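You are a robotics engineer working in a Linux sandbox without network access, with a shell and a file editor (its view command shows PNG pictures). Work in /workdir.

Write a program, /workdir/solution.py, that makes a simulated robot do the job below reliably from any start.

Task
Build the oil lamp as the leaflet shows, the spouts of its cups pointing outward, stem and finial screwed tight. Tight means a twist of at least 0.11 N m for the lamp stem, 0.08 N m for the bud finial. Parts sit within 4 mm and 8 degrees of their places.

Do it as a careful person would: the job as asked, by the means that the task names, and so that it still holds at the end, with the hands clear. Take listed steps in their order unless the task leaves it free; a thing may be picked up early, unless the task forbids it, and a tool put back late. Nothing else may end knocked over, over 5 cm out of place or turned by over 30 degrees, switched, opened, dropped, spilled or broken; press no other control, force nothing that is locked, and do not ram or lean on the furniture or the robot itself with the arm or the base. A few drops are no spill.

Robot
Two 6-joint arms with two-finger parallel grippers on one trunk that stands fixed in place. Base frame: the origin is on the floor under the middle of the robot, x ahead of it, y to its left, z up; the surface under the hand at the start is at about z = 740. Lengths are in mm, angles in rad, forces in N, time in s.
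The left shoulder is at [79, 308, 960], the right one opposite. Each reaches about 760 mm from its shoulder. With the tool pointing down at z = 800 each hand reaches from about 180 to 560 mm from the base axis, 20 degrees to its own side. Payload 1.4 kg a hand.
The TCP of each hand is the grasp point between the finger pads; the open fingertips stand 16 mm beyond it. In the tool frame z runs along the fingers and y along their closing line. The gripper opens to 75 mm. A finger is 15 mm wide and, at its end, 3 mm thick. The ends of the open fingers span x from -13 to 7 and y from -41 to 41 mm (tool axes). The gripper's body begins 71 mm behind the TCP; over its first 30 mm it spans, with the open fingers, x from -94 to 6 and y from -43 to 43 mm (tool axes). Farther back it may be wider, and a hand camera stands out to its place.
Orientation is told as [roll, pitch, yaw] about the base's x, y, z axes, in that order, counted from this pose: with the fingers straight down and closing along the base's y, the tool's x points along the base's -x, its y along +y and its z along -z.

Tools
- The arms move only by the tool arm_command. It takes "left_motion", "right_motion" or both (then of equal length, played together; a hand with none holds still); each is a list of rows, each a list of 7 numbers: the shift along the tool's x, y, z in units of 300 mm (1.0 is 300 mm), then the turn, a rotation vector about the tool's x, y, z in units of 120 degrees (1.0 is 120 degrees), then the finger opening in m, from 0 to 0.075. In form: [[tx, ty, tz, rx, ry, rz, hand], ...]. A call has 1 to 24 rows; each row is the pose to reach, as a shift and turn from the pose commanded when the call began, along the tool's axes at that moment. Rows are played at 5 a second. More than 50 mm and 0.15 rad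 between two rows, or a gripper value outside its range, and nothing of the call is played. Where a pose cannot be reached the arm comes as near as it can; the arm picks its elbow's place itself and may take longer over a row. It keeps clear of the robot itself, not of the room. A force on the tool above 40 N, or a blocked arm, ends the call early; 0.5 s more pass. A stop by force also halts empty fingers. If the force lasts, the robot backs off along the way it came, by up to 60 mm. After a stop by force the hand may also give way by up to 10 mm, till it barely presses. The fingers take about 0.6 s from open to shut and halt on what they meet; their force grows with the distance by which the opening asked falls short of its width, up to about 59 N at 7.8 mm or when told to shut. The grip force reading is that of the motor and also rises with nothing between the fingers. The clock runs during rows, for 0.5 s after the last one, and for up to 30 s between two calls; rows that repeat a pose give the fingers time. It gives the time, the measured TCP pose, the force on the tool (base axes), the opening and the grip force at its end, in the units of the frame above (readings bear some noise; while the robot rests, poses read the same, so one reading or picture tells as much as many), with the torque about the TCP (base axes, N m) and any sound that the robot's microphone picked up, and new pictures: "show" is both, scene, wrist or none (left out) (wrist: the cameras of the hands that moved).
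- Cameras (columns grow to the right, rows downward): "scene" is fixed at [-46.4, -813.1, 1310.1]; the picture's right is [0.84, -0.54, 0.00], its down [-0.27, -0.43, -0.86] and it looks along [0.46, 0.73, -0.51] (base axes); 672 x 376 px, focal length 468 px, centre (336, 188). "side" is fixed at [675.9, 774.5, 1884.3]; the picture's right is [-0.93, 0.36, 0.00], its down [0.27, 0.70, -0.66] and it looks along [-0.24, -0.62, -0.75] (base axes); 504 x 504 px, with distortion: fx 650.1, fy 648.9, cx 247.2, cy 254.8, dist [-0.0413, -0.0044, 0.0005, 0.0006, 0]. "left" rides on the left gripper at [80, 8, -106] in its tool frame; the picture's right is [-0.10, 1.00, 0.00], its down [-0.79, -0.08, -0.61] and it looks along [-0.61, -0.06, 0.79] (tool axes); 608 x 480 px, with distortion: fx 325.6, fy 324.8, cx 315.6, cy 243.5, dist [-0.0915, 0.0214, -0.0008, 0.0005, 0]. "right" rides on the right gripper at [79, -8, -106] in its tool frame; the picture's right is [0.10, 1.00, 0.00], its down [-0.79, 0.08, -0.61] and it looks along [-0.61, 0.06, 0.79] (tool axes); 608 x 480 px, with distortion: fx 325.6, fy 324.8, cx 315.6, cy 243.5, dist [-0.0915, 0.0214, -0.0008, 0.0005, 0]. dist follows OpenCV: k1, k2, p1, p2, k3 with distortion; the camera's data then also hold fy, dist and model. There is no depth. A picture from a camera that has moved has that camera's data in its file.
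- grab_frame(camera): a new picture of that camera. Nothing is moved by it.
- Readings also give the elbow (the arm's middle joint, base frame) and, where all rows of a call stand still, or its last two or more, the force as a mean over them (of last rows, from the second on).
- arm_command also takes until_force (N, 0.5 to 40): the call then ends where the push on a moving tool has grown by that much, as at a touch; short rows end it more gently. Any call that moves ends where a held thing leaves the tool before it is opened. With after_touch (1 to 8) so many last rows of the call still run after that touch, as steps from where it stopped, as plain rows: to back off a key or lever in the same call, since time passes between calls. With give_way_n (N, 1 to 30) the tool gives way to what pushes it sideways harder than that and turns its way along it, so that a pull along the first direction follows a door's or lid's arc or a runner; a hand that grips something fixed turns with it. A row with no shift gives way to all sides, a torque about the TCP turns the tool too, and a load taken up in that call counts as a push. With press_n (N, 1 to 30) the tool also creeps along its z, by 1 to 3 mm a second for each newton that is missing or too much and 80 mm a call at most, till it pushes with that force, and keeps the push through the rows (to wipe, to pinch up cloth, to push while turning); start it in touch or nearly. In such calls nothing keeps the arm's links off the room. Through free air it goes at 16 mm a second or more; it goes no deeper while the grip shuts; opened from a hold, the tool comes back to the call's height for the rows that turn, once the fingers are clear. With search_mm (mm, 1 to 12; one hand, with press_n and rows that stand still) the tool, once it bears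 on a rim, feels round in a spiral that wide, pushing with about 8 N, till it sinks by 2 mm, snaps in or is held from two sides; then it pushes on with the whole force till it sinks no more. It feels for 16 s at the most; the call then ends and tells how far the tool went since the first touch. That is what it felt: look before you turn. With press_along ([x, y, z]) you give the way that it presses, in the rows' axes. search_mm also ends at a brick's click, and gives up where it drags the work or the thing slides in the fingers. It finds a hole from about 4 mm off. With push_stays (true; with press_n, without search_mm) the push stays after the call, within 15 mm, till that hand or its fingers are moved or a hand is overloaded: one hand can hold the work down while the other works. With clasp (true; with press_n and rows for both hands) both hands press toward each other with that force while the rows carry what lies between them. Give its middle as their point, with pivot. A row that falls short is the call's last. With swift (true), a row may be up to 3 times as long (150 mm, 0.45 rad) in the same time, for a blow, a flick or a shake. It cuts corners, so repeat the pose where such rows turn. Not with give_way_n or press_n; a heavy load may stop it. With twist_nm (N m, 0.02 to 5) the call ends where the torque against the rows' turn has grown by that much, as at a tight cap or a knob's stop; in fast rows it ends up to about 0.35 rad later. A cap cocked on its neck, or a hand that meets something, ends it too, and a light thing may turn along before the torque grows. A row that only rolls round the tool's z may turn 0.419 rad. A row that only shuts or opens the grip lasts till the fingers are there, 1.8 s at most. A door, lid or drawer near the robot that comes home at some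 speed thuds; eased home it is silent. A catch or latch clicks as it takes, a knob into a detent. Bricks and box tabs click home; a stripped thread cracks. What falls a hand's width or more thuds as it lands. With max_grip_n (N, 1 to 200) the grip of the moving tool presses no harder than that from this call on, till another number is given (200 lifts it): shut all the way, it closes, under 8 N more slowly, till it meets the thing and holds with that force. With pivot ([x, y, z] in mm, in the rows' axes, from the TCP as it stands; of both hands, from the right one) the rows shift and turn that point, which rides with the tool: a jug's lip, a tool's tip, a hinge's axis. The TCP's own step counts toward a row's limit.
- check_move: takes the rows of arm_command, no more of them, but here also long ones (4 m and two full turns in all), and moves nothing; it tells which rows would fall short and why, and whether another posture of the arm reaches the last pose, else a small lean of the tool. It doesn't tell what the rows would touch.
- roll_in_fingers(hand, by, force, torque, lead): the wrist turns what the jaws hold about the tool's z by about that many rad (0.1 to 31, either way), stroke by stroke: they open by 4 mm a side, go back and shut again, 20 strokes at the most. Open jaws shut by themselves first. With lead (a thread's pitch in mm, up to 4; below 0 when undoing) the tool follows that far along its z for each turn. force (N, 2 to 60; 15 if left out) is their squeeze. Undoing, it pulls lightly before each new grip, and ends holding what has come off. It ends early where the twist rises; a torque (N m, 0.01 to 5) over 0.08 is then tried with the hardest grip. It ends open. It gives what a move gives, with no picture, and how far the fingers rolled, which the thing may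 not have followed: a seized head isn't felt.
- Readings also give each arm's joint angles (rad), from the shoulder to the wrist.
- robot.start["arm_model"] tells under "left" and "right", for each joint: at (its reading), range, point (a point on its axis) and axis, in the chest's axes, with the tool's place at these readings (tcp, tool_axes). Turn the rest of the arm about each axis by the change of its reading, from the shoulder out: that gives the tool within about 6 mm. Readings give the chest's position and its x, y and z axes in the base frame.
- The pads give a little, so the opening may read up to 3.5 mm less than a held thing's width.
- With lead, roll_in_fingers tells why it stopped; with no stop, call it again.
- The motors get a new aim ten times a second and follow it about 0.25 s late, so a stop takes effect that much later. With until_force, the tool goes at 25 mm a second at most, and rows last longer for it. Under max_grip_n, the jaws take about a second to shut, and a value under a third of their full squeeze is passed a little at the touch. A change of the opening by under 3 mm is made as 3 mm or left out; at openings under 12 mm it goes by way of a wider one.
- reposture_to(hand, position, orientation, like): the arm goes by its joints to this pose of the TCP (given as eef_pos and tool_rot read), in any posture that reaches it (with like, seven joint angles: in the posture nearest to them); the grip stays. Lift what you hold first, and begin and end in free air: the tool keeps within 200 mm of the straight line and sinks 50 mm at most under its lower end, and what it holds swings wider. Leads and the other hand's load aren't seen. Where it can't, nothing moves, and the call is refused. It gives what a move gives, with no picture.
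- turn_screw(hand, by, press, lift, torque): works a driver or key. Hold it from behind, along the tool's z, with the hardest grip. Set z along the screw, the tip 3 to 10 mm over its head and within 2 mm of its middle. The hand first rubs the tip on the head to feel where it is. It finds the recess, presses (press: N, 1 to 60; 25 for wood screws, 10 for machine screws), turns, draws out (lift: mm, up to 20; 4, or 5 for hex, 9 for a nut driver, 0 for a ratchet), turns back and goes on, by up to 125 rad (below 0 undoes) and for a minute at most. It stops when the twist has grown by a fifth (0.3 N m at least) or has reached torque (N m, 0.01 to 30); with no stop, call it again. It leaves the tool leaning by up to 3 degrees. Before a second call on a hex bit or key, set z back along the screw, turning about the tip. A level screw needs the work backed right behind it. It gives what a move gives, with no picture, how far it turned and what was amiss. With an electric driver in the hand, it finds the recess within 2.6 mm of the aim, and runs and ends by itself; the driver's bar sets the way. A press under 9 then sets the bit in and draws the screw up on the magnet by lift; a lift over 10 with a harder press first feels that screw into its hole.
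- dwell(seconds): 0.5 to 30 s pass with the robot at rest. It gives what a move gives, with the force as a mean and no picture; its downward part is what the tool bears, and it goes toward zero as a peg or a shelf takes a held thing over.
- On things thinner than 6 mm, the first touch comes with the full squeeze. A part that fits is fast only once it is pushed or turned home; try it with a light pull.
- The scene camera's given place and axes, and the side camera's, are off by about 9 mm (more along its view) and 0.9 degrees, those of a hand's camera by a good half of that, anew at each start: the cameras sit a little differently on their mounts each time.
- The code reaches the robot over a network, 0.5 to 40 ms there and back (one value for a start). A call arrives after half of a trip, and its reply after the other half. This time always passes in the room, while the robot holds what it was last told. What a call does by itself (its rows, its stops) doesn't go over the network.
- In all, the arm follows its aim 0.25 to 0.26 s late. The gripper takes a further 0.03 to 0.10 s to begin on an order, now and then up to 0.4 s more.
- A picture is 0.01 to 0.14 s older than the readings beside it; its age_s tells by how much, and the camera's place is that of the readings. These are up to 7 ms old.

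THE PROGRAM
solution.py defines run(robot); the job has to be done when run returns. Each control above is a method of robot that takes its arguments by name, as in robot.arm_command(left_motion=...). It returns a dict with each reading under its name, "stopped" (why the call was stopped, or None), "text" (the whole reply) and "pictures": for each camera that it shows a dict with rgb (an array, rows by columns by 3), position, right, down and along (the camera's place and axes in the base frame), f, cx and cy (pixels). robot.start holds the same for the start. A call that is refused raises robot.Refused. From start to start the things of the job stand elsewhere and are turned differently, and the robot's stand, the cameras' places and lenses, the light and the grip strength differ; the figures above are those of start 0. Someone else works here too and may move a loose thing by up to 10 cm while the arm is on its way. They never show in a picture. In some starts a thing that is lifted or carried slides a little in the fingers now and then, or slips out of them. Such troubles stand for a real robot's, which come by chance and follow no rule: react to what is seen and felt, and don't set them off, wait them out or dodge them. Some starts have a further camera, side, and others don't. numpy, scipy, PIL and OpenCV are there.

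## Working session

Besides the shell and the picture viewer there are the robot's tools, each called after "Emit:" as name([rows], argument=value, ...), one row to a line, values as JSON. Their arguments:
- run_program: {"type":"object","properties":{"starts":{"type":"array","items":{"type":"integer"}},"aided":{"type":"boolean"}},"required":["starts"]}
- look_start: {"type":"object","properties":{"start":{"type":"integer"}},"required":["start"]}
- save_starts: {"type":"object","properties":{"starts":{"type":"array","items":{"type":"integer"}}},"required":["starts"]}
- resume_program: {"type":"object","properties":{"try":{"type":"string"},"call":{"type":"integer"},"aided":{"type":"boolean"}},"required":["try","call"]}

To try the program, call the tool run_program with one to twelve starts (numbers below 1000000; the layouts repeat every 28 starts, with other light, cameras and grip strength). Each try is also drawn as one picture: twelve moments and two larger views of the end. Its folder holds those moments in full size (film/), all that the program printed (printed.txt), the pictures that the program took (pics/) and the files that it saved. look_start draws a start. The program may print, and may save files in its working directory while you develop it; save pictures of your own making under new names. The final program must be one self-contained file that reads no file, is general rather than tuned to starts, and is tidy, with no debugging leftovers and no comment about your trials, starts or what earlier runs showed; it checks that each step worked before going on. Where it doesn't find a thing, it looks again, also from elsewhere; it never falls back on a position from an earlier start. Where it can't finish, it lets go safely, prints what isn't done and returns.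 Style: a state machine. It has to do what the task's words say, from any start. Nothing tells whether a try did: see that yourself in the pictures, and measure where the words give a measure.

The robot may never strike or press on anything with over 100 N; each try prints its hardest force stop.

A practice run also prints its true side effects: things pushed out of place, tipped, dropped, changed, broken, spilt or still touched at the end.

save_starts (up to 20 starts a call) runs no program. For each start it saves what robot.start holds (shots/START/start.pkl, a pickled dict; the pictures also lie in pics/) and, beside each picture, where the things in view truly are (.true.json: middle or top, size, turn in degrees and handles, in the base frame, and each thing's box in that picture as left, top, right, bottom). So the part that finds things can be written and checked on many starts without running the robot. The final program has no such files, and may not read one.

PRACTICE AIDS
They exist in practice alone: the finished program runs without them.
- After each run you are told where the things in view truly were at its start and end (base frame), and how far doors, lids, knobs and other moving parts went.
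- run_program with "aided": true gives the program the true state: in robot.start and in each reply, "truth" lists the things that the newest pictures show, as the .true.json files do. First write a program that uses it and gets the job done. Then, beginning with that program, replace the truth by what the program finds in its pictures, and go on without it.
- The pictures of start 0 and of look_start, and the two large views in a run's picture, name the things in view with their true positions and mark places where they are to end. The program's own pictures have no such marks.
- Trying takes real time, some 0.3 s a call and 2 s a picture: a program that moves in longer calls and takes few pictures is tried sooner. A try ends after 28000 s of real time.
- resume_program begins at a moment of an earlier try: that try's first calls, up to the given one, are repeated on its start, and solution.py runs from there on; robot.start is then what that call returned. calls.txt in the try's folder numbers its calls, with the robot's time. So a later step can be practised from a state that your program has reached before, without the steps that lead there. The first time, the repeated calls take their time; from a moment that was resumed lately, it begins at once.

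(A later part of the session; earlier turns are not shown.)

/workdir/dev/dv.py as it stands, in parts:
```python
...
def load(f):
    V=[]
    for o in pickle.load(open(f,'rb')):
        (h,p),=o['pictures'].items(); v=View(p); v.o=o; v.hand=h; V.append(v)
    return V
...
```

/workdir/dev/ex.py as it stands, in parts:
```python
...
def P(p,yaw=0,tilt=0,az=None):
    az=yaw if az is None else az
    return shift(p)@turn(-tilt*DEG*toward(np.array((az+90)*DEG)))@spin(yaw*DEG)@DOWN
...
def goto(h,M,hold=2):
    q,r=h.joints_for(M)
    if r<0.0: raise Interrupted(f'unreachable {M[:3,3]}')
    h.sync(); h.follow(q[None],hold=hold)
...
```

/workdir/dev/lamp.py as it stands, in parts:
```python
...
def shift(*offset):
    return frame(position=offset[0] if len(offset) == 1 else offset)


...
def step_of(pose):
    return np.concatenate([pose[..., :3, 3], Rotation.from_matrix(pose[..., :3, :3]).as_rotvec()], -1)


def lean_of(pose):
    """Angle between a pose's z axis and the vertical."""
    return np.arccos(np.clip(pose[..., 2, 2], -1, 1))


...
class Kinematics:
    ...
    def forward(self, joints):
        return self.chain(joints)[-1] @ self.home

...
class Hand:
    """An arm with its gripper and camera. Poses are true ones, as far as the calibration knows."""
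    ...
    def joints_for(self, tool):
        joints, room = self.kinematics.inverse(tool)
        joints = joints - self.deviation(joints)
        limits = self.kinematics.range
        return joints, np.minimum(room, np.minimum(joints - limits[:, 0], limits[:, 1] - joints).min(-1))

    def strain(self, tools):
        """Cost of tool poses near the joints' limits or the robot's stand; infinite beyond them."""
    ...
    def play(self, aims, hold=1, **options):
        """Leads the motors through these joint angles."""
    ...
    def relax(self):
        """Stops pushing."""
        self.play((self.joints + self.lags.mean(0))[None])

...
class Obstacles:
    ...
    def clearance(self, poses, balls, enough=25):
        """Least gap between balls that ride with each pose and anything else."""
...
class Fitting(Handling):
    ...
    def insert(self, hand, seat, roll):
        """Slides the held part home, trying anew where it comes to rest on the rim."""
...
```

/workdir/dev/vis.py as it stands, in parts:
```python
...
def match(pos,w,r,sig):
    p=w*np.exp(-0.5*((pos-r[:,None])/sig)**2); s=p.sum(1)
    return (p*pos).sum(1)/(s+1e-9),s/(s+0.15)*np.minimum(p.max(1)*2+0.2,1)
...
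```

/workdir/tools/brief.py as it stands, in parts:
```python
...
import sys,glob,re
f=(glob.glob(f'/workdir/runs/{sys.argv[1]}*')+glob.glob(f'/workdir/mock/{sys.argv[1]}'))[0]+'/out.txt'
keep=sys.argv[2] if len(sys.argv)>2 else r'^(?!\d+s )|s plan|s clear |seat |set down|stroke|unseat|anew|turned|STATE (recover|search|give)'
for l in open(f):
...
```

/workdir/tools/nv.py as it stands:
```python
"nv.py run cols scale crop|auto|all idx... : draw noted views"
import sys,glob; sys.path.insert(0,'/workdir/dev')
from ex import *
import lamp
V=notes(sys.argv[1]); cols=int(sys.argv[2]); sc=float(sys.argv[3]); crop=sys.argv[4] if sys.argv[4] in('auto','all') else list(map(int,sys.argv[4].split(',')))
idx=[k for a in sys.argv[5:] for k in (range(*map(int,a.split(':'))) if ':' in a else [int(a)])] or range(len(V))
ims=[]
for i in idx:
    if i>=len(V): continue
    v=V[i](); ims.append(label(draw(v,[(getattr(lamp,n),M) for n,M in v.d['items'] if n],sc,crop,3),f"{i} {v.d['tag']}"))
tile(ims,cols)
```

View /workdir/tmp/a.png

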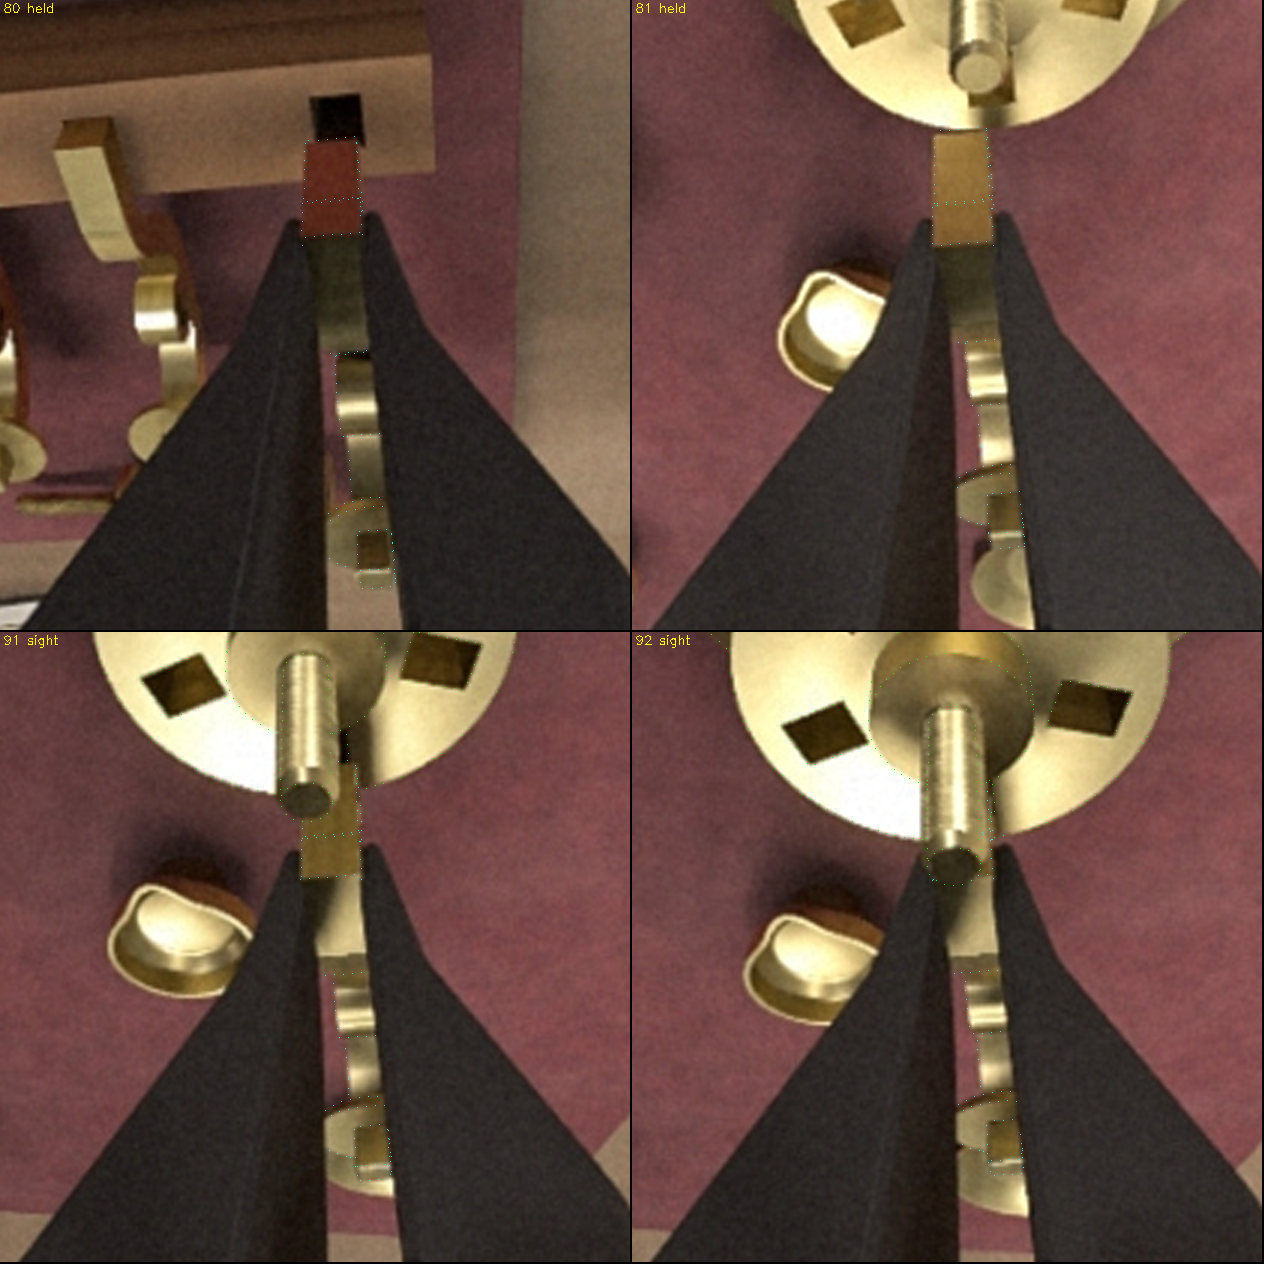

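```bash
cd /workdir; cat > tools/ins.py <<'E'
"ins.py run : the sight after each press, with line-up counts"
import sys,glob,re
f=(glob.glob(f'/workdir/runs/{sys.argv[1]}*')+glob.glob(f'/workdir/mock/{sys.argv[1]}'))[0]+'/out.txt'
L=[re.sub(r'\s+',' ',l.strip()).replace('[ ','[') for l in open(f)]; n=0; last=''
for i,l in enumerate(L):
    if ' seat ' in l or re.match(r'(?!\d+s )',l) or ' fitted#' in l and 'STATE' in L[min(i+1,len(L)-1)]: print(l[:150])
    elif ' miss ' in l: n+=1; last=l.split('miss')[1]
    elif ' sight#' in l and not any(' miss ' in x for x in L[i+1:i+2]): print('     ',n,last,'->',l.split(' ',1)[1][:120]); n=0
    elif ' held#' in l:
        v=list(map(float,re.findall(r'-?\d+\.\d*',l.split('[',1)[1])))
        if max(map(abs,v[:3]))>1 or max(map(abs,v[3:]))>2: print('   ',l[:110])
E
python tools/ins.py 033_start27 | head -120; python tools/ins.py 033_start5 | head -30
```

```text
survey: left hand out of reach, approached as far as the arm can
46s seat arm left 4 0.47 0.00 6.15
    46s held#81 0.60 0.60 131 [-0.6 -0.16 -0.14][-0.24 7.57 0.09]
      9  [0.02 -0.13] -0.01 6.79 -> sight#92 0.67 0.55 [-0.71 -0.31 14.7 ][-0.05 0.89 0.17] [-1.2, -1.9, 14.9]
      10  [-0.52 0.54] 0.02 10.06 -> sight#105 0.69 0.57 [-1.9 -0.7 14.36][0.21 0.39 -0.25] [-2.2, -0.4, 15.3]
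      6  [-0.07 0.2 ] -0.21 7.03 -> sight#114 0.69 0.57 [-0.4 -0.27 14.69][-0.34 0.01 0.36] [-0.8, 0.9, 15.3]
      5  [-0.17 0.18] 0.24 8.92 -> sight#122 0.67 0.57 [-0.03 0.31 14.39][0.09 0.38 0.04] [0.4, 0.9, 14.6]
mount: the arm does not go into its seat
49s seat arm left 0 0.65 0.00 15.40
      3  [-0.1 0.2] -0.35 6.86 -> sight#130 0.65 0.54 [-0.19 -0.03 14.44][-0.09 0.79 -0.37] [-1.0, 0.8, 14.8]
      5  [0.02 0.2 ] -0.14 8.48 -> sight#138 0.64 0.57 [-0.02 0.06 14.39][-0.04 0.26 -0.4 ] [-0.2, 0.7, 15.0]
      6  [0.11 -0.08] -0.17 10.11 -> sight#147 0.64 0.58 [-0.37 0.53 14.15][0.19 0.38 -0.68] [0.5, 0.5, 15.5]
      10  [1.04 -0.22] -0.08 9.34 -> sight#160 0.64 0.56 [0.26 -0.54 14.15][-0.13 0.08 -0. ] [-0.9, 0.7, 15.6]
mount: the arm does not go into its seat
53s seat arm left 0 0.87 0.00 17.66
lay_down: the arm is not where it was
56s seat arm left 4 0.05 0.00 5.94
    56s held#171 0.58 0.58 138 [-0.76 -0.3 0.38][-0.23 2.96 0.05]
      5  [0.27 -0.08] 0.27 7.07 -> sight#178 0.68 0.58 [0.52 -0.15 13.72][0.34 3.42 -0.25] [-0.5, -1.7, 13.7]
      10  [-0.56 -0.77] 0.13 8.21 -> sight#191 0.68 0.57 [-1.57 0.25 14.12][0.15 0.15 0.11] [0.1, -0.6, 15.0]
      3  [-0.15 -0.05] -0.12 8.14 -> sight#197 0.68 0.57 [-0.92 -0.19 14.18][-0.06 -0.1 0.3 ] [0.1, 0.1, 14.5]
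      6  [-0.18 0.09] 0.35 8.74 -> sight#206 0.67 0.59 [-0.37 0.18 14.33][0.2 -0.04 0.19] [0.5, -0.2, 15.3]
mount: the arm does not go into its seat
59s seat arm left 4 0.07 0.00 12.89
    59s held#209 0.55 0.54 121 [0.29 0.03 -0.31][0. 2.79 0.04]
      5  [0.29 -0.24] 0.11 8.18 -> sight#216 0.68 0.56 [-0.59 0.13 14.83][0.37 0.03 -0.03] [-1.3, -0.6, 16.4]
      4  [0.03 -0.04] -0.02 8.47 -> sight#223 0.68 0.57 [-0.43 0.03 14.5 ][0.08 0.08 0.07] [-0.6, 0.4, 15.5]
      10  [0.98 -0.96] -0.04 9.59 -> sight#236 0.69 0.58 [-1.32 -0.69 14.35][0.24 0.12 -0.09] [-0.9, 0.4, 15.7]
      8  [-0.22 -0.18] -0.08 8.92 -> sight#247 0.69 0.52 [-0.64 -0.23 14.31][0.25 -0.14 0.2 ] [-0.9, 0.1, 15.8]
mount: the arm does not go into its seat
62s seat arm left 4 0.06 0.00 15.85
    63s held#250 0.47 0.47 126 [0.65 0.24 1.01][0.53 7.7 -0.42]
    67s held#255 0.56 0.55 141 [-1.09 -0.07 0.33][0.07 0.66 0.05]
67s seat arm left 0 0.30 0.00 5.97
      5  [-0.28 -0.17] 0.14 8.00 -> sight#263 0.64 0.58 [0.29 -0.02 -0.41][0.14 0.13 -0.25] [1.4, -0.9, 6.9]
68s fitted#265 arm 0 0.54 194 [0.19 -0.08 -0.16][-0.61 1.55 0.07]
68s seat arm left 4 0.15 0.00 6.16
      4  [0.31 -0.23] 0.05 6.42 -> sight#275 0.63 0.66 [-0.43 -0.27 14.26][-0.21 1.46 0.29] [2.4, -2.3, 14.4]
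      2  [-0.03 0.14] -0.02 8.70 -> sight#280 0.64 0.67 [-0.59 -0.44 14.3 ][-0.21 0.27 0. ] [0.7, -1.1, 12.6]
      2  [-0.21 0.14] -0.06 7.09 -> sight#285 0.63 0.65 [-0.69 -0.23 14.07][0.04 -0.11 -0.17] [0.8, -1.2, 14.1]
    70s held#286 0.63 0.62 139 [0.74 -0.15 -1.04][-0.18 0.3 -0.18]
      6  [0.03 0.34] -0.02 8.68 -> sight#294 0.63 0.66 [0.56 -0.13 -0.78][-0.17 0.27 -0.07] [1.6, -1.9, 6.3]
71s fitted#296 arm 4 0.68 187 [0.25 -0.09 0.05][-0.21 1.64 0.06]
72s seat arm left 1 0.00 0.00 31.92
      10  [0.37 -0.22] 0.18 8.03 -> sight#312 0.58 0.60 [0.44 -0.19 -0.13][-0.3 0.79 -0.28] [-0.6, 3.3, 7.4]
74s fitted#314 arm 1 0.60 284 [0.2 -0.31 0.11][-0.65 1.29 -0.15]
plan: no hand can take the arm as it lies
76s fitted#322 arm 1 0.62 215 [0.31 -0.19 0.04][-0.51 1.26 -0.17]
pick: the fingers missed the arm
81s fitted#338 arm 1 0.59 126 [-0.04 -0.12 -0.16][0.12 1.04 -0.2 ]
pick: the fingers missed the arm
83s fitted#348 arm 1 0.58 123 [-0.07 -0.15 -0.24][-0.05 1.04 -0.13]
pick: the fingers missed the arm
86s fitted#358 arm 1 0.60 121 [-0.07 -0.1 -0.23][0.1 1. -0.22]
87s seat arm right 2 1.15 0.00 0.95
      2  [0.3 0.18] 0.03 9.19 -> sight#366 0.50 0.43 [1.97 -1.25 15.38][-0.53 0.69 0.38] [0.2, 1.0, 11.5]
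      4  [0.1 0.24] -0.02 9.71 -> sight#373 0.49 0.41 [2.04 -1.32 15.38][-0.44 0.2 0.04] [1.0, 4.4, 8.6]
      4  [0.13 -0.07] -0.04 6.96 -> sight#380 0.50 0.44 [1.75 -1.35 15.2 ][-0.3 0.12 0.04] [0.6, 3.6, 11.9]
      3  [0.14 0.04] 0.16 7.79 -> sight#386 0.48 0.47 [0.92 -0.23 -0.01][0.41 0.49 0.22] [1.0, 4.0, 6.3]
91s fitted#388 arm 2 0.43 188 [0.25 -0.05 -0.05][0.78 1.64 -0.11]
100s seat arm right 3 0.20 0.00 45.92
    101s held#401 0.51 0.52 383 [-0.54 0.46 1.11][-0.19 -0.72 0.02]
      10  [1.11 1.42] -0.16 8.79 -> sight#413 0.42 0.51 [-0.01 0.76 -0.63][0.5 0.2 -0.01] [-1.7, -1.4, 6.2]
104s fitted#415 arm 3 0.51 276 [0.48 0.08 0.04][1.1 1.93 1.2 ]
104s seat collar left 0 0.00 135.00 0.97
      3  [-0.4 -0.13] 0.00 5.72 -> sight#424 0.57 0.60 [-0.28 -1.39 -2.26][-0.05 0.26 134.92] [2.3, -1.3, 4.9]
105s fitted#426 collar 0 0.53 215 [-0. -0.77 -1.51][0.15 -0.08 -0.23]
107s seat stem left 0 0.32 -180.00 48.15
      10  [-0.17 -2.9 ] 0.00 6.18 -> sight#443 0.48 0.55 [0.07 -0.72 4.94][1.18 0.65 179.28] [2.8, 4.6, 2.4]
109s fitted#445 stem 0 0.51 167 [0.38 0.08 4.66][0.26 1.12 -0.11]
129s seat cup left 3 0.15 0.00 1.44
      4  [-0.04 -0.23] 0.05 3.87 -> sight#476 0.53 0.60 [0.03 -0.48 -0.48][0.33 -0.43 -0.16] [2.5, -3.8, 3.0]
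131s fitted#478 cup 3 0.71 189 [0.17 -0.11 -0.63][0.03 1.87 -0.05]
131s seat cup left 4 0.28 0.00 0.41
      4  [0.13 -0.05] -0.20 7.83 -> sight#494 0.65 0.60 [-0.33 0.27 -0.29][-0.56 0.27 0.24] [6.7, -3.1, 1.9]
133s fitted#496 cup 4 0.58 192 [0.06 0.31 -0.5 ][-0.54 1.65 -0.19]
134s seat cup left 1 0.10 0.00 6.58
mount: no free way for the arm
recover: no free way for the arm
recover: no free way for the arm
138s fitted#505 cup 4 0.00 0 [0. 0. 0.][0. 0. 0.]
138s seat cup left 1 0.10 0.00 6.77
      10  [-0.04 -0.02] -0.31 9.24 -> sight#530 0.54 0.48 [-0.68 -0.13 9.84][-0.19 -0.74 0.09] [0.6, -0.4, 14.2]
      4  [0.15 -0.3 ] -0.32 6.72 -> sight#543 0.54 0.48 [-0.29 -0.02 10.01][0.09 -1.59 -0.12] [-0.6, -0.6, 16.6]
      3  [0.33 0.07] -0.32 6.59 -> sight#554 0.54 0.50 [-0.9 0.4 10.09][0.17 -1.22 -0.05] [0.8, 0.0, 18.4]
      5  [-0.07 0.02] -0.05 6.49 -> sight#569 0.53 0.49 [-0.93 -0.26 9.95][0.11 -1.06 0.36] [0.3, 0.0, 17.5]
mount: the cup does not go into its seat
145s fitted#575 cup 4 0.00 0 [0. 0. 0.][0. 0. 0.]
145s seat cup left 1 0.03 0.00 8.06
147s seat cup left 0 0.30 0.00 2.04
      3  [0.07 -0.03] -0.12 6.26 -> sight#591 0.49 0.55 [0.16 0.1 -0.73][0.47 -0.04 -0.15] [3.9, 0.2, 1.7]
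148s fitted#593 cup 0 0.62 195 [-0.07 0.1 -0.74][0.45 1.45 -0.17]
151s seat cup right 2 0.17 0.00 0.70
      3  [-0.1 0.01] -0.33 1.45 -> sight#608 0.44 0.41 [-0.43 -0.6 -1.97][0.2 -0.19 0.44] [0.1, 1.5, 3.1]
152s fitted#610 cup 2 0.53 182 [-0.22 -0.26 -0.61][0. 0.38 0.15]
153s seat cup right 1 0.18 0.00 20.69
mount: the lamp is not where it was
157s fitted#627 cup 2 0.50 154 [-0.22 -0.13 -0.58][0.38 0.91 0.45]
157s seat cup right 1 0.15 0.00 20.83
    157s held#628 0.56 0.56 194 [1.74 0.02 3.51][-0.2 -0.66 -0.52]
mount: the lamp is not where it was
161s fitted#643 cup 2 0.49 155 [-0.14 -0.09 -0.61][0.33 1.02 0.41]
161s seat cup right 1 0.21 0.00 19.08
    162s held#644 0.52 0.53 194 [1.94 -0.05 4.43][0.12 -0.65 0.52]
pick: stopped in row 7 (left hand): the held thing left the tool; the commanded pose is now the measured one
the cup has fallen
167s fitted#658 cup 2 0.69 138 [-0.03 -0.13 -0.55][0.25 1.44 -0.74]
169s seat cup left 1 0.04 0.00 6.62
      3  [0.41 0.12] 0.12 5.35 -> sight#672 0.49 0.48 [1.82 0.5 -2.53][0.04 1.28 0.19] [1.4, -1.8, 4.4]
170s fitted#674 cup 1 0.55 190 [1.19 0.29 -1.74][-0.47 1.84 0.07]
172s seat dish right 0 0.00 120.00 21.16
      10  [1.42 0.73] 0.00 3.01 -> sight#702 0.44 0.32 [0.48 0.44 -0.14][-1.21 0.26 120.66] [3.3, 4.7, 2.8]
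176s fitted#704 dish 0 0.49 249 [-0.05 -0. 0.2 ][0.2 0.14 0.21]
176s seat finial left 0 0.00 -90.00 47.93
mount: the lamp is not where it was
182s fitted#734 dish 0 0.50 66 [0.12 -0.02 -0.36][0.23 0.47 0.1 ]
182s seat finial left 0 0.00 -90.00 48.23
      20  [0.95 -0.74] 0.00 7.33 -> sight#747 0.40 0.66 [0.37 0.6 5.72][-0.02 -0.02 -89.7 ] [0.6, 0.5, 4.1]
mount: the lamp is not where it was
188s fitted#774 dish 0 0.50 68 [0.04 -0.03 -0.41][0.23 0.41 0.01]
20s seat arm left 4 0.06 0.00 26.09
      10  [0.17 -0.9 ] -0.22 5.00 -> sight#57 0.66 0.58 [-1.61 -0.07 1.04][-0.12 0.16 0.12] [3.6, -3.0, 6.6]
21s fitted#59 arm 4 0.65 139 [0.09 0.21 0.05][-0.17 1.36 -0.23]
    22s held#62 0.54 0.54 120 [-3.24 -0.33 4.95][-1.11 -0.58 0.18]
22s seat arm left 0 0.15 0.00 24.62
      8  [0.29 0.2 ] 0.19 7.71 -> sight#73 0.58 0.63 [-0.87 0.34 14.32][-0.12 -0.34 -0.61] [1.3, -1.6, 9.6]
      4  [-0.14 0.26] -0.01 11.50 -> sight#80 0.58 0.63 [1.47 0.22 4.34][-0.3 -0.94 -0.17] [1.8, -2.2, -0.3]
      10  [-0.18 -0.15] -0.11 8.67 -> sight#93 0.58 0.58 [-0.42 -0.03 14.38][0.14 -0.43 -0.58] [0.9, -2.1, 10.3]
      10  [-0.13 0.75] 0.08 8.63 -> sight#106 0.58 0.60 [1.29 0.13 -1.32][0.09 -0.44 -0.11] [2.2, -2.4, 5.3]
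26s fitted#108 arm 0 0.54 134 [-0.09 0.22 -0.45][-0.21 1.05 -0.13]
    27s held#113 0.54 0.54 114 [-3.41 -0.17 3.82][-0.15 -0.15 0.04]
27s seat arm left 3 0.26 0.00 25.16
mount: no free way for the arm
28s fitted#119 arm 0 0.65 184 [0.23 0.04 -0.28][-0.52 1.31 -0.01]
28s seat arm left 3 0.25 0.00 25.58
mount: no free way for the arm
30s fitted#125 arm 0 0.65 183 [0.29 0.04 -0.23][-0.44 1.22 0.06]
30s seat arm left 3 0.26 0.00 25.59
pick: stopped in row 7 (left hand): the held thing left the tool; the commanded pose is now the measured one
the arm has fallen
33s fitted#136 arm 0 0.64 184 [0.3 -0. -0.2][-0.35 1.25 -0.11]
    34s held#144 0.59 0.58 128 [-1.29 -0.33 -0.18][-0.89 -0.07 -0.15]
34s seat arm left 3 0.60 0.00 25.61
mount: no free way for the arm
35s fitted#150 arm 0 0.64 189 [0.29 -0.01 -0.19][-0.43 1.22 0.02]
35s seat arm left 3 0.60 0.00 25.77
mount: no free way for the arm
37s fitted#156 arm 0 0.62 184 [0.27 0.02 -0.18][-0.32 1.17 0.01]
37s seat arm left 3 0.61 0.00 25.77
    37s held#157 0.57 0.56 135 [-0.3 0.12 -0.07][0.5 3.22 0.2 ]
```

```bash
cd /workdir; grep -n "" runs/033_start27/out.txt | sed 's/  */ /g' | cut -c1-150 | sed -n '/133s plan cup/,/140s /p' | head -70;  python tools/nv.py 033_start27 3 2 180,80,440,345 498 499 500 501 529 530
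```

```text
902:133s plan cup [328.04 -64.88 762.92] left True 0.00 0.08 0.00 0.00
903:133s STATE pick
904:133s examine#497 cup 0.66 [0.68 1.45 0.74][ 0.59 -0.21 -0.41]
905:134s refind#498 cup 0.55 148 [ 0.54 -1.36 -0.02][ 0.16 -0.01 0.02]
906:134s at grasp [-1.41 -0.67 -1.8 ][ 0.05 -0.32 -0.08] [-1.6, 0.1, 1.8]
907:134s grip 41.00
908:134s held#499 0.53 0.53 125 [ 0.19 -0.25 0.26][-0.92 0.26 0.12]
909:134s STATE mount
910:134s seat cup left 1 0.10 0.00 6.58
911:mount: no free way for the arm
912:135s STATE recover
913:recover: no free way for the arm
914:135s STATE recover
915:recover: no free way for the arm
916:136s STATE recover
917:137s lamp#500 0.51 1098 [ 3.17 -0.49 0.51][-0.12 0.02 0.56]
918:138s lamp#501 0.51 1050 [-1.36 0.44 -0.7 ][ 0.04 0.22 -0.08]
919:138s fitted#502 cup 3 0.51 85 [-0.24 0.23 -0.24][ 0.17 0.7 -0.25]
920:138s fitted#503 cup 3 0.53 98 [ 0.22 -0.42 -0.73][ 0.66 1.05 -0.13]
921:138s fitted#504 cup 4 0.41 25 [-0.01 0.16 -0.1 ][-0.07 0.43 0.02]
922:138s fitted#505 cup 4 0.00 0 [0. 0. 0.][0. 0. 0.]
923:138s STATE mount
924:138s seat cup left 1 0.10 0.00 6.77
925:139s held#506 0.49 0.49 240 [ 0.34 0.17 -0.4 ][ 0.72 0.33 -0.74]
926:139s lamp#507 0.55 727 [-0.43 -0.27 0.18][-0.21 0.1 -0.3 ]
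927:139s fitted#508 arm 1 0.54 69 [ 0.19 -0.04 -0.29][ 0.1 1.14 -0.18]
928:139s fitted#509 arm 1 0.45 52 [ 0.17 -0.01 -0.33][ 0.07 1.35 -0.14]
929:139s sight#510 0.54 0.51 [ 0.53 0.09 17.34][ 0.6 -0.22 0.38] [-1.3, 1.0, -0.4]
930:139s miss [ 3.66 -2.86] -0.38 8.62
931:139s fitted#511 arm 1 0.54 62 [ 0.23 -0.02 -0.31][ 0.02 1.35 -0.15]
932:139s sight#512 0.55 0.53 [-2.62 -1.31 17.16][0.5 0.35 0.29] [-0.4, 0.1, -2.1]
933:139s miss [ 0.87 -0.92] -0.29 8.31
934:139s fitted#513 arm 1 0.53 65 [ 0.15 -0.01 -0.34][ 0.03 1.5 -0.15]
935:139s sight#514 0.55 0.52 [-2.96 -0.65 17.42][0.54 0.3 0.32] [0.5, -0.2, -0.2]
936:139s miss [ 1.28 -0.37] -0.32 8.62
937:139s fitted#515 arm 1 0.51 65 [ 0.2 -0.01 -0.35][ 0.03 1.45 -0.16]
938:139s sight#516 0.54 0.52 [-2.99 -1.06 17.34][0.5 0.36 0.21] [-1.9, 0.7, -0.6]
939:139s miss [ 0.91 -0.54] -0.21 8.52
940:139s fitted#517 arm 1 0.49 72 [ 0.22 -0.01 -0.29][-0.01 1.51 -0.15]
941:140s sight#518 0.54 0.53 [-4.53 -1.79 17.35][0.42 0.65 0.21] [-1.1, 0.1, -0.8]
```

View /workdir/tmp/a.png

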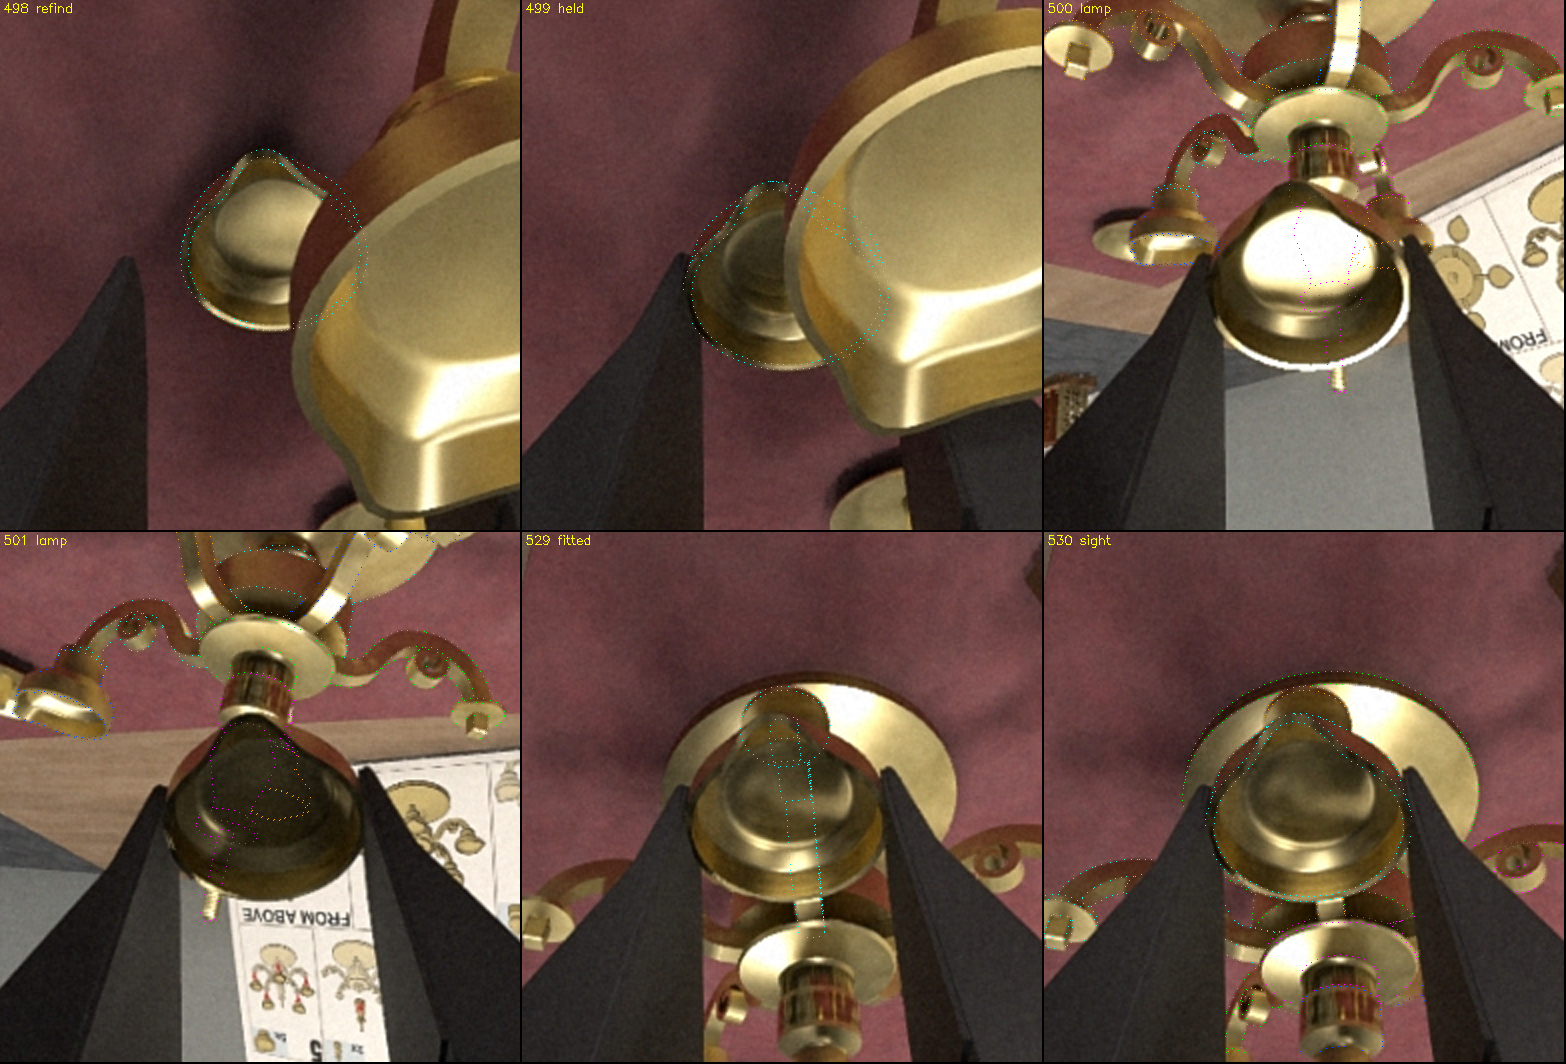

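```bash
cd /workdir; cat > tmp/nw.py <<'E'
import sys; sys.path.insert(0,'/workdir/dev')
from ex import *
for run,s in (('033_start5',5),('033_start27',27)):
    name,err,ends,balls,pts=pickle.load(open(f'/workdir/runs/{run}/noway.pkl','rb'))
    class R: start=pickle.load(open(f'/workdir/shots/{s}/start.pkl','rb'))
    h=Hand(R,name); h.errors=err; ob=Obstacles(pts,lambda p:BOARD)
    print(run,name,ends[:,:3,3],lean_of(ends@DOWN)/DEG,h.strain(ends),ob.clearance(ends,balls),h.joints_for(ends))
    for e in ends:
        print([ (up,float(h.strain(shift(0,0,up)@e).round(1)),float(ob.clearance(shift(0,0,up)@e,balls).round(1))) for up in (0,10,25,55,100,150)])
E
python tmp/nw.py; sed -n '/26s fitted#108/,/28s /p' runs/033_start5/out.txt | cut -c1-150 | head -24; grep -n -B12 "held thing left" runs/033_start*/out.txt | cut -c1-170
```

```text
033_start5 left [[363.63   6.11 935.83]
 [431.83 -75.28 883.09]] [35.48 25.43] [0.   0.08] [25.    8.38] (array([[ 0.7 ,  0.2 ,  1.86,  0.47,  1.55,  0.32],
       [ 0.72,  0.98,  0.77,  1.14,  1.22, -0.95]]), array([1.07, 0.18]))
[(0, 0.0, 25.0), (10, 0.0, 25.0), (25, 0.0, 25.0), (55, 0.0, 25.0), (100, 0.0, 25.0), (150, 0.0, 25.0)]
[(0, 0.1, 8.4), (10, 0.2, 8.6), (25, 0.4, 15.4), (55, inf, 25.0), (100, inf, 25.0), (150, inf, 25.0)]
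033_start27 left [[327.2  -63.04 842.51]
 [258.61 141.59 940.15]] [ 4.52 36.  ] [0. 0.] [ 7.32 25.  ] (array([[ 0.96,  0.89,  1.08,  1.08,  1.58, -0.21],
       [ 0.69, -0.48,  2.42,  0.55,  1.59, -0.01]]), array([0.44, 0.63]))
[(0, 0.0, 7.3), (10, 0.0, 2.1), (25, 0.0, 0.9), (55, 0.0, 14.1), (100, inf, 25.0), (150, inf, 25.0)]
[(0, 0.0, 25.0), (10, 0.0, 25.0), (25, 0.0, 25.0), (55, 0.0, 25.0), (100, 0.0, 25.0), (150, 0.0, 25.0)]
26s fitted#108 arm 0 0.54 134 [-0.09 0.22 -0.45][-0.21 1.05 -0.13]
26s STATE choose
26s STATE plan
26s plan arm [553.72  97.43 779.37] right True 54.00 2.47 0.12 0.26
26s STATE turn
26s stroke arm right 3.49 3.66 1.00
26s lamp#109 0.63 881 [ 0.58 0.12 -2.25][-0.36 -0.04 0.37]
26s at grasp [ 0.67 1.06 -2.2 ][-0.31 0.31 -0.12] [-0.3, 0.0, 1.1]
26s grip 7.20
26s swept [-0.21, -0.02, -0.35] [-5.6, -3.2, 0.3]
27s lamp#110 0.60 867 [ 3.61 -0.21 1.85][-0.08 -0.34 -6.18]
27s turned 60.00 [-3.82  8.81 -0.  ] 50.95 [ 4.94 11.27  2.17]
27s STATE choose
27s STATE plan
27s plan arm [554.66 139.11 779.22] left True 0.00 1.37 0.12 0.25
27s STATE pick
27s examine#111 arm 0.57 [-2.73 1.58 1.06][ 0.14 0.54 -0.13]
27s refind#112 arm 0.50 158 [-0.08 0.37 -0.34][-0.21 -0.14 -0.17]
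27s at grasp [-3.57 -1.36 -1.8 ][ 0.13 -0.67 0.03] [-3.1, 0.4, 0.3]
27s grip 6.70
27s held#113 0.54 0.54 114 [-3.41 -0.17 3.82][-0.15 -0.15 0.04]
27s STATE mount
27s seat arm left 3 0.26 0.00 25.16
mount: no free way for the arm
runs/033_start27/out.txt-1133-162s held#644 0.52 0.53 194 [ 1.94 -0.05 4.43][ 0.12 -0.65 0.52]
runs/033_start27/out.txt-1134-162s down [ 1.6  2.89 -2.25][ 0.49 -0.19 -0.12] [-1.4, -0.8, 8.9]
runs/033_start27/out.txt-1135-162s examine#645 cup 0.50 [-0.54 -1.16 0.77][-0.07 -0.81 -5.09]
runs/033_start27/out.txt-1136-164s anew#646 cup 0.51 [ 282.5  -117.16  761.16] 0.97
runs/033_start27/out.txt-1137-164s STATE choose
runs/033_start27/out.txt-1138-164s STATE plan
runs/033_start27/out.txt-1139-164s plan cup [ 282.31 -117.14  761.07] left True 0.00 0.10 0.00 0.00
runs/033_start27/out.txt-1140-164s STATE pick
runs/033_start27/out.txt-1141-164s examine#647 cup 0.64 [-1.81 0.66 3.71][0.2 0.58 5.28]
runs/033_start27/out.txt-1142-164s refind#648 cup 0.60 222 [ 0.44 -0.83 -0.23][-0.11 -0.17 -0.1 ]
runs/033_start27/out.txt-1143-164s at grasp [ 1.61 1.69 -0.01][-0.25 0.38 -0.06] [-1.2, 1.7, 0.6]
runs/033_start27/out.txt-1144-164s grip 41.00
runs/033_start27/out.txt:1145:pick: stopped in row 7 (left hand): the held thing left the tool; the commanded pose is now the measured one
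--
runs/033_start5/out.txt-230-30s held#126 0.56 0.58 120 [-0.39 -0.03 0.48][-0.04 -0.06 0.17]
runs/033_start5/out.txt-231-30s down [ 0.7  1.57 -0.79][ 0.24 -0.17 0.21] [-1.6, 0.9, 1.8]
runs/033_start5/out.txt-232-30s examine#127 arm 0.36 [-1.41 -4.24 -2.29][ 4.83 -1.62 -1.13]
runs/033_start5/out.txt-233-32s anew#128 arm 0.53 [612.96  24.98 766.31] 9.62
runs/033_start5/out.txt-234-32s STATE choose
runs/033_start5/out.txt-235-32s STATE plan
runs/033_start5/out.txt-236-32s plan arm [612.96  24.98 766.31] left True 0.00 1.26 0.02 0.25
runs/033_start5/out.txt-237-32s STATE pick
runs/033_start5/out.txt-238-32s examine#129 arm 0.62 [ 1.34 1.27 -0.92][ 1.33 -0.19 0.04]
runs/033_start5/out.txt-239-33s refind#130 arm 0.61 226 [-0.62 0.  -0.25][0.05 0.18 0.07]
runs/033_start5/out.txt-240-33s at grasp [ 0.3  0.25 -1.82][-0.03 0.04 0. ] [-6.0, 4.6, 1.0]
runs/033_start5/out.txt-241-33s grip 7.40
runs/033_start5/out.txt:242:pick: stopped in row 7 (left hand): the held thing left the tool; the commanded pose is now the measured one
```

```bash
cd /workdir; cat > solution.py <<'E'
import sys,traceback; sys.path.insert(0,'/workdir/dev')
from ex import *
def run(robot):
    sys.stdout=open('out.txt','w',buffering=1); t0=time.time(); np.set_printoptions(precision=1,suppress=True,linewidth=220)
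    try:
        h=Hand(robot,'left'); goto(h,P([400,150,930],-20,10)); h.relax()
        for rows in (1,2,4):
            for sg in (1,-1):
                out=[]
                for amp in ((10,13,16,19,22,25,28) if rows==1 else (9,11,13,14,15,16,18)):
                    q=h.joints; d=np.array([0,0,0,1,1,1])*sg*amp/1000
                    h.play(np.array([q+d]*rows+[q]),0); out.append((h.joints-q)[3:]*1000)
                print('pulse',rows,sg,*out)
        rng=np.random.default_rng(0)
        for name,A in (('dither2',np.repeat(np.linspace(1.45,0.6,11)*(-1)**np.arange(11),2)),('dither1',np.linspace(2.2,0.8,14)*(-1)**np.arange(14)),('dither2s',np.repeat(np.linspace(1.35,0.85,6)*(-1)**np.arange(6),2))):
            for k in range(6):
                q=h.joints; d=rng.normal(size=6)*0.004; goal=q+d
                h.play(np.r_[goal+A[:,None]*np.array([.007,.02,.012,.011,.010,.011]),[goal]],0)
                print(name,d*1000,'err',(h.joints-goal)*1000,step_of(inv(h.kinematics.forward(goal))@h.kinematics.forward(h.joints))[:3])
    except Exception: print(traceback.format_exc())
    print('REAL',time.time()-t0)
E
```

```text
(no output)
```

Emit:
run_program(starts=[27,5], aided=true)

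```text
start 27: the program ran to its end; ended at 84 s after 52 calls; force stops 0; side effects: none; picture: runs/034_start27/film.png
truly, at the start (base frame, mm): lamp arm middle [404.0, 384.0, 780.0], turned 0.0 degrees; oil cup middle [328.0, -64.0, 762.0], turned 114.0 degrees; lamp arm middle [404.0, 342.0, 780.0], turned 0.0 degrees; oil cup middle [386.0, -342.0, 753.0], turned 20.0 degrees; lamp arm middle [404.0, 300.0, 780.0], turned 0.0 degrees; oil cup middle [240.0, -226.0, 762.0], turned -63.0 degrees; lamp arm middle [404.0, 258.0, 780.0], turned 0.0 degrees; oil cup middle [501.0, 88.0, 762.0], turned 64.0 degrees; lamp arm middle [404.0, 216.0, 780.0], turned 0.0 degrees; oil cup middle [246.0, -39.0, 762.0], turned -84.0 degrees; locking collar middle [239.0, 289.0, 757.0], turned 126.0 degrees; top dish middle [434.0, -201.0, 761.0], turned -169.0 degrees; lamp stem middle [236.0, 43.0, 761.0], turned 129.0 degrees; bud finial middle [416.0, -38.0, 760.0], turned -150.0 degrees; oil lamp base middle [375.0, 50.0, 805.0], turned -90.0 degrees; red felt board middle [365.0, 50.0, 762.0], turned -90.0 degrees
truly, at the end (base frame, mm): lamp arm middle [404.0, 384.0, 780.0], turned 0.0 degrees; oil cup middle [328.0, -64.0, 762.0], turned 114.0 degrees; lamp arm middle [404.0, 342.0, 780.0], turned 0.0 degrees; oil cup middle [386.0, -342.0, 753.0], turned 20.0 degrees; lamp arm middle [404.0, 300.0, 780.0], turned 0.0 degrees; oil cup middle [240.0, -226.0, 762.0], turned -63.0 degrees; lamp arm middle [404.0, 258.0, 780.0], turned 0.0 degrees; oil cup middle [501.0, 88.0, 762.0], turned 64.0 degrees; lamp arm middle [404.0, 216.0, 780.0], turned 0.0 degrees; oil cup middle [246.0, -39.0, 762.0], turned -84.0 degrees; locking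 collar middle [239.0, 289.0, 757.0], turned 126.0 degrees; top dish middle [434.0, -201.0, 761.0], turned -169.0 degrees; lamp stem middle [236.0, 43.0, 761.0], turned 129.0 degrees; bud finial middle [416.0, -38.0, 760.0], turned -150.0 degrees; oil lamp base middle [375.0, 50.0, 805.0], turned -90.0 degrees; red felt board middle [365.0, 50.0, 762.0], turned -90.0 degrees

start 5: the program ran to its end; ended at 87 s after 52 calls; force stops 0; side effects: none; picture: runs/034_start5/film.png
truly, at the start (base frame, mm): lamp arm middle [554.0, 234.0, 780.0], turned 0.0 degrees; oil cup middle [468.0, -495.0, 753.0], turned 175.0 degrees; lamp arm middle [554.0, 192.0, 780.0], turned 0.0 degrees; oil cup middle [658.0, -259.0, 762.0], turned 45.0 degrees; lamp arm middle [554.0, 150.0, 780.0], turned 0.0 degrees; oil cup middle [542.0, -437.0, 762.0], turned -168.0 degrees; lamp arm middle [554.0, 108.0, 780.0], turned 0.0 degrees; oil cup middle [559.0, -208.0, 762.0], turned 131.0 degrees; lamp arm middle [554.0, 66.0, 780.0], turned 0.0 degrees; oil cup middle [557.0, -295.0, 762.0], turned 124.0 degrees; locking collar middle [435.0, 197.0, 757.0], turned 163.0 degrees; top dish middle [661.0, -88.0, 761.0], turned -168.0 degrees; lamp stem middle [464.0, -236.0, 760.0], turned 47.0 degrees; bud finial middle [386.0, -483.0, 753.0], turned -29.0 degrees; red pill case middle [430.0, 525.0, 749.0], turned 90.0 degrees; brass paperweight middle [520.0, 525.0, 748.0], turned 100.0 degrees
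truly, at the end (base frame, mm): lamp arm middle [554.0, 234.0, 780.0], turned 0.0 degrees; oil cup middle [468.0, -495.0, 753.0], turned 175.0 degrees; lamp arm middle [554.0, 192.0, 780.0], turned 0.0 degrees; oil cup middle [658.0, -259.0, 762.0], turned 45.0 degrees; lamp arm middle [554.0, 150.0, 780.0], turned 0.0 degrees; oil cup middle [542.0, -437.0, 762.0], turned -168.0 degrees; lamp arm middle [554.0, 108.0, 780.0], turned 0.0 degrees; oil cup middle [559.0, -208.0, 762.0], turned 131.0 degrees; lamp arm middle [554.0, 66.0, 780.0], turned 0.0 degrees; oil cup middle [557.0, -295.0, 762.0], turned 124.0 degrees; locking collar middle [435.0, 197.0, 757.0], turned 163.0 degrees; top dish middle [661.0, -88.0, 761.0], turned -168.0 degrees; lamp stem middle [464.0, -236.0, 760.0], turned 47.0 degrees; bud finial middle [386.0, -483.0, 753.0], turned -29.0 degrees; red felt board middle [515.0, -100.0, 762.0], turned -90.0 degrees; oil lamp base middle [525.0, -100.0, 805.0], turned -90.0 degrees
```

```bash
cd /workdir; cat runs/034*/out.txt
```

```text
pulse 1 1 [-0.4 -0.  -0.2] [-0.1  0.1  0.3] [-0.1  0.1  0.3] [0.  0.4 2.3] [3.1 1.9 0.8] [7.4 2.6 5.9] [4.6 3.8 7.3]
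pulse 1 -1 [0.5 0.1 0.5] [-0.1 -0.2 -1. ] [0.  0.2 1.3] [-0.  -1.3 -1.8] [-2.2 -2.1 -1.9] [-3.9 -5.  -7.3] [-7.5 -3.4 -5.6]
pulse 2 1 [-0.2 -0.1 -0.6] [-0.3  0.   0.2] [0.2 0.3 2. ] [0.9 0.4 2.6] [1.3 0.2 1.6] [8.1 5.3 6. ] [7.  5.  2.9]
pulse 2 -1 [0.1 0.1 0.5] [-2.2 -0.1 -0.9] [0.1 0.  0.2] [ 0.  -0.6 -4.1] [-6.7  0.1 -2.2] [-2.6 -3.5 -4. ] [-0.7 -4.9 -5.7]
pulse 4 1 [ 5.4 -2.4 -0.4] [4.2 2.  1.8] [0.3 0.1 0.3] [10.2  0.   4.3] [7.4 6.5 7. ] [0.  6.1 7.8] [12.3  5.   6.9]
pulse 4 -1 [0.5 2.  0.4] [-0.  -2.2 -1.3] [-0.8  1.5 -3.9] [-0.1 -0.7 -5.6] [-2.  -6.8 -7.3] [-0.1 -6.7 -5.3] [-10.6  -4.3  -6.3]
dither2 [ 0.5 -0.5  2.6  0.4 -2.1  1.4] err [ 1.3  4.9  0.8 -1.2  1.7 -1.6] [ 0.4 -0.1  1.8]
dither2 [ 5.2  3.8 -2.8 -5.1 -2.5  0.2] err [-0.3  0.2  6.8 -1.   2.2 -1.3] [1.8 0.6 1.5]
dither2 [-9.3 -0.9 -5.  -2.9 -2.2 -1.3] err [ 0.3  6.5  0.3  3.8 -0.4 -2.7] [1.6 0.  2.1]
dither2 [ 1.6  4.2 -0.5  5.5 -2.7  1.4] err [ 2.4  4.5 -3.2  5.5  0.3  2.7] [ 0.7 -0.9  0.6]
dither2 [ 3.6  0.4 -3.  -3.7 -1.8  0.9] err [0.5 3.3 1.2 4.8 0.8 0.2] [1.8 0.  1.1]
dither2 [-4.  -0.8 -0.6  2.2  0.9  1.4] err [ 3.3  6.4 -5.6  5.7  2.1  1.9] [ 0.2 -0.9  0.8]
Traceback (most recent call last):
  File "solution.py", line 18, in run
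    h.play(np.r_[goal+A[:,None]*np.array([.007,.02,.012,.011,.010,.011]),[goal]],0)
    ~~~~~~^^^^^^^^^^^^^^^^^^^^^^^^^^^^^^^^^^^^^^^^^^^^^^^^^^^^^^^^^^^^^^^^^^^^^^^^^
  File "/workdir/dev/lamp.py", line 806, in play
    trouble = self.command(steps, **options)
  File "/workdir/dev/lamp.py", line 784, in command
    self.reply = self.robot.arm_command(**{self.name + "_motion": rows.tolist()}, **options)
                 ~~~~~~~~~~~~~~~~~~~~~~^^^^^^^^^^^^^^^^^^^^^^^^^^^^^^^^^^^^^^^^^^^^^^^^^^^^^
Refused: row 2 steps farther than a row can; nothing moved

REAL 20.7889187335968
pulse 1 1 [1.4 0.  0.6] [-0.5 -0.  -0.3] [-0.   0.1  0.6] [ 4.6 -0.1  1.2] [-0.3  1.6  3.4] [2.9 3.5 4. ] [4.6 6.8 6.9]
pulse 1 -1 [-0.3  0.   0.2] [0.4 0.  0. ] [-4.7 -1.  -1.8] [ 0.5 -0.2 -1. ] [-3.6 -2.5 -4.1] [-2.1  0.7 -3.1] [-4.3 -3.  -7.4]
pulse 2 1 [-0.  -0.1 -0.4] [ 3.7 -0.3 -0.2] [ 8.9 -1.3  1.5] [4.1 1.1 2.6] [4.2 5.6 5.9] [0.5 4.9 5.8] [2.2 5.6 5. ]
pulse 2 -1 [ 0.2 -1.9  0.5] [ 0.7 -0.2 -1.4] [-4.  -0.1 -2.6] [ 0.8  1.6 -2.4] [-2.6  0.2 -0.1] [-2.8 -0.2 -2.5] [-5.1 -0.3 -3.6]
pulse 4 1 [ 2.5 -0.   0.7] [-0.2 -0.1 -0.7] [7.8 0.1 4.1] [6.1 0.4 6.3] [ 5.1  4.1 10.1] [ 8.6 -0.1  4.1] [10.1  6.6 12.3]
pulse 4 -1 [-0.1 -0.1 -0.8] [0.  0.  0.4] [-2.  -1.3 -4.1] [-2.6 -0.5 -5.4] [ 0.1  0.4 -5.5] [-5.   0.8 -4.5] [-12.6  -2.9  -6.7]
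dither2 [ 0.5 -0.5  2.6  0.4 -2.1  1.4] err [ 0.1 -1.1  0.5  9.1  1.3 -0.7] [ 2.2  0.4 -0.7]
dither2 [ 5.2  3.8 -2.8 -5.1 -2.5  0.2] err [ 5.   0.3 -2.5 -1.7  1.6  2.9] [-1.  -1.8 -0.4]
dither2 [-9.3 -0.9 -5.  -2.9 -2.2 -1.3] err [ 5.8 -0.7 -5.5  1.9  1.2  6.6] [-1.1 -2.3 -1.5]
dither2 [ 1.6  4.2 -0.5  5.5 -2.7  1.4] err [-0.6  1.5  3.   5.3  0.4  1.9] [2.3 0.4 0.9]
dither2 [ 3.6  0.4 -3.  -3.7 -1.8  0.9] err [2.4 3.8 2.7 1.7 0.2 3.1] [ 1.6 -0.9  1.7]
dither2 [-4.  -0.8 -0.6  2.2  0.9  1.4] err [ 1.   6.   0.2  3.4 -0.3  2.6] [ 1.4 -0.5  1.9]
Traceback (most recent call last):
  File "solution.py", line 18, in run
    h.play(np.r_[goal+A[:,None]*np.array([.007,.02,.012,.011,.010,.011]),[goal]],0)
    ~~~~~~^^^^^^^^^^^^^^^^^^^^^^^^^^^^^^^^^^^^^^^^^^^^^^^^^^^^^^^^^^^^^^^^^^^^^^^^^
  File "/workdir/dev/lamp.py", line 806, in play
    trouble = self.command(steps, **options)
  File "/workdir/dev/lamp.py", line 784, in command
    self.reply = self.robot.arm_command(**{self.name + "_motion": rows.tolist()}, **options)
                 ~~~~~~~~~~~~~~~~~~~~~~^^^^^^^^^^^^^^^^^^^^^^^^^^^^^^^^^^^^^^^^^^^^^^^^^^^^^
Refused: row 2 steps farther than a row can; nothing moved

REAL 20.227396726608276
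```

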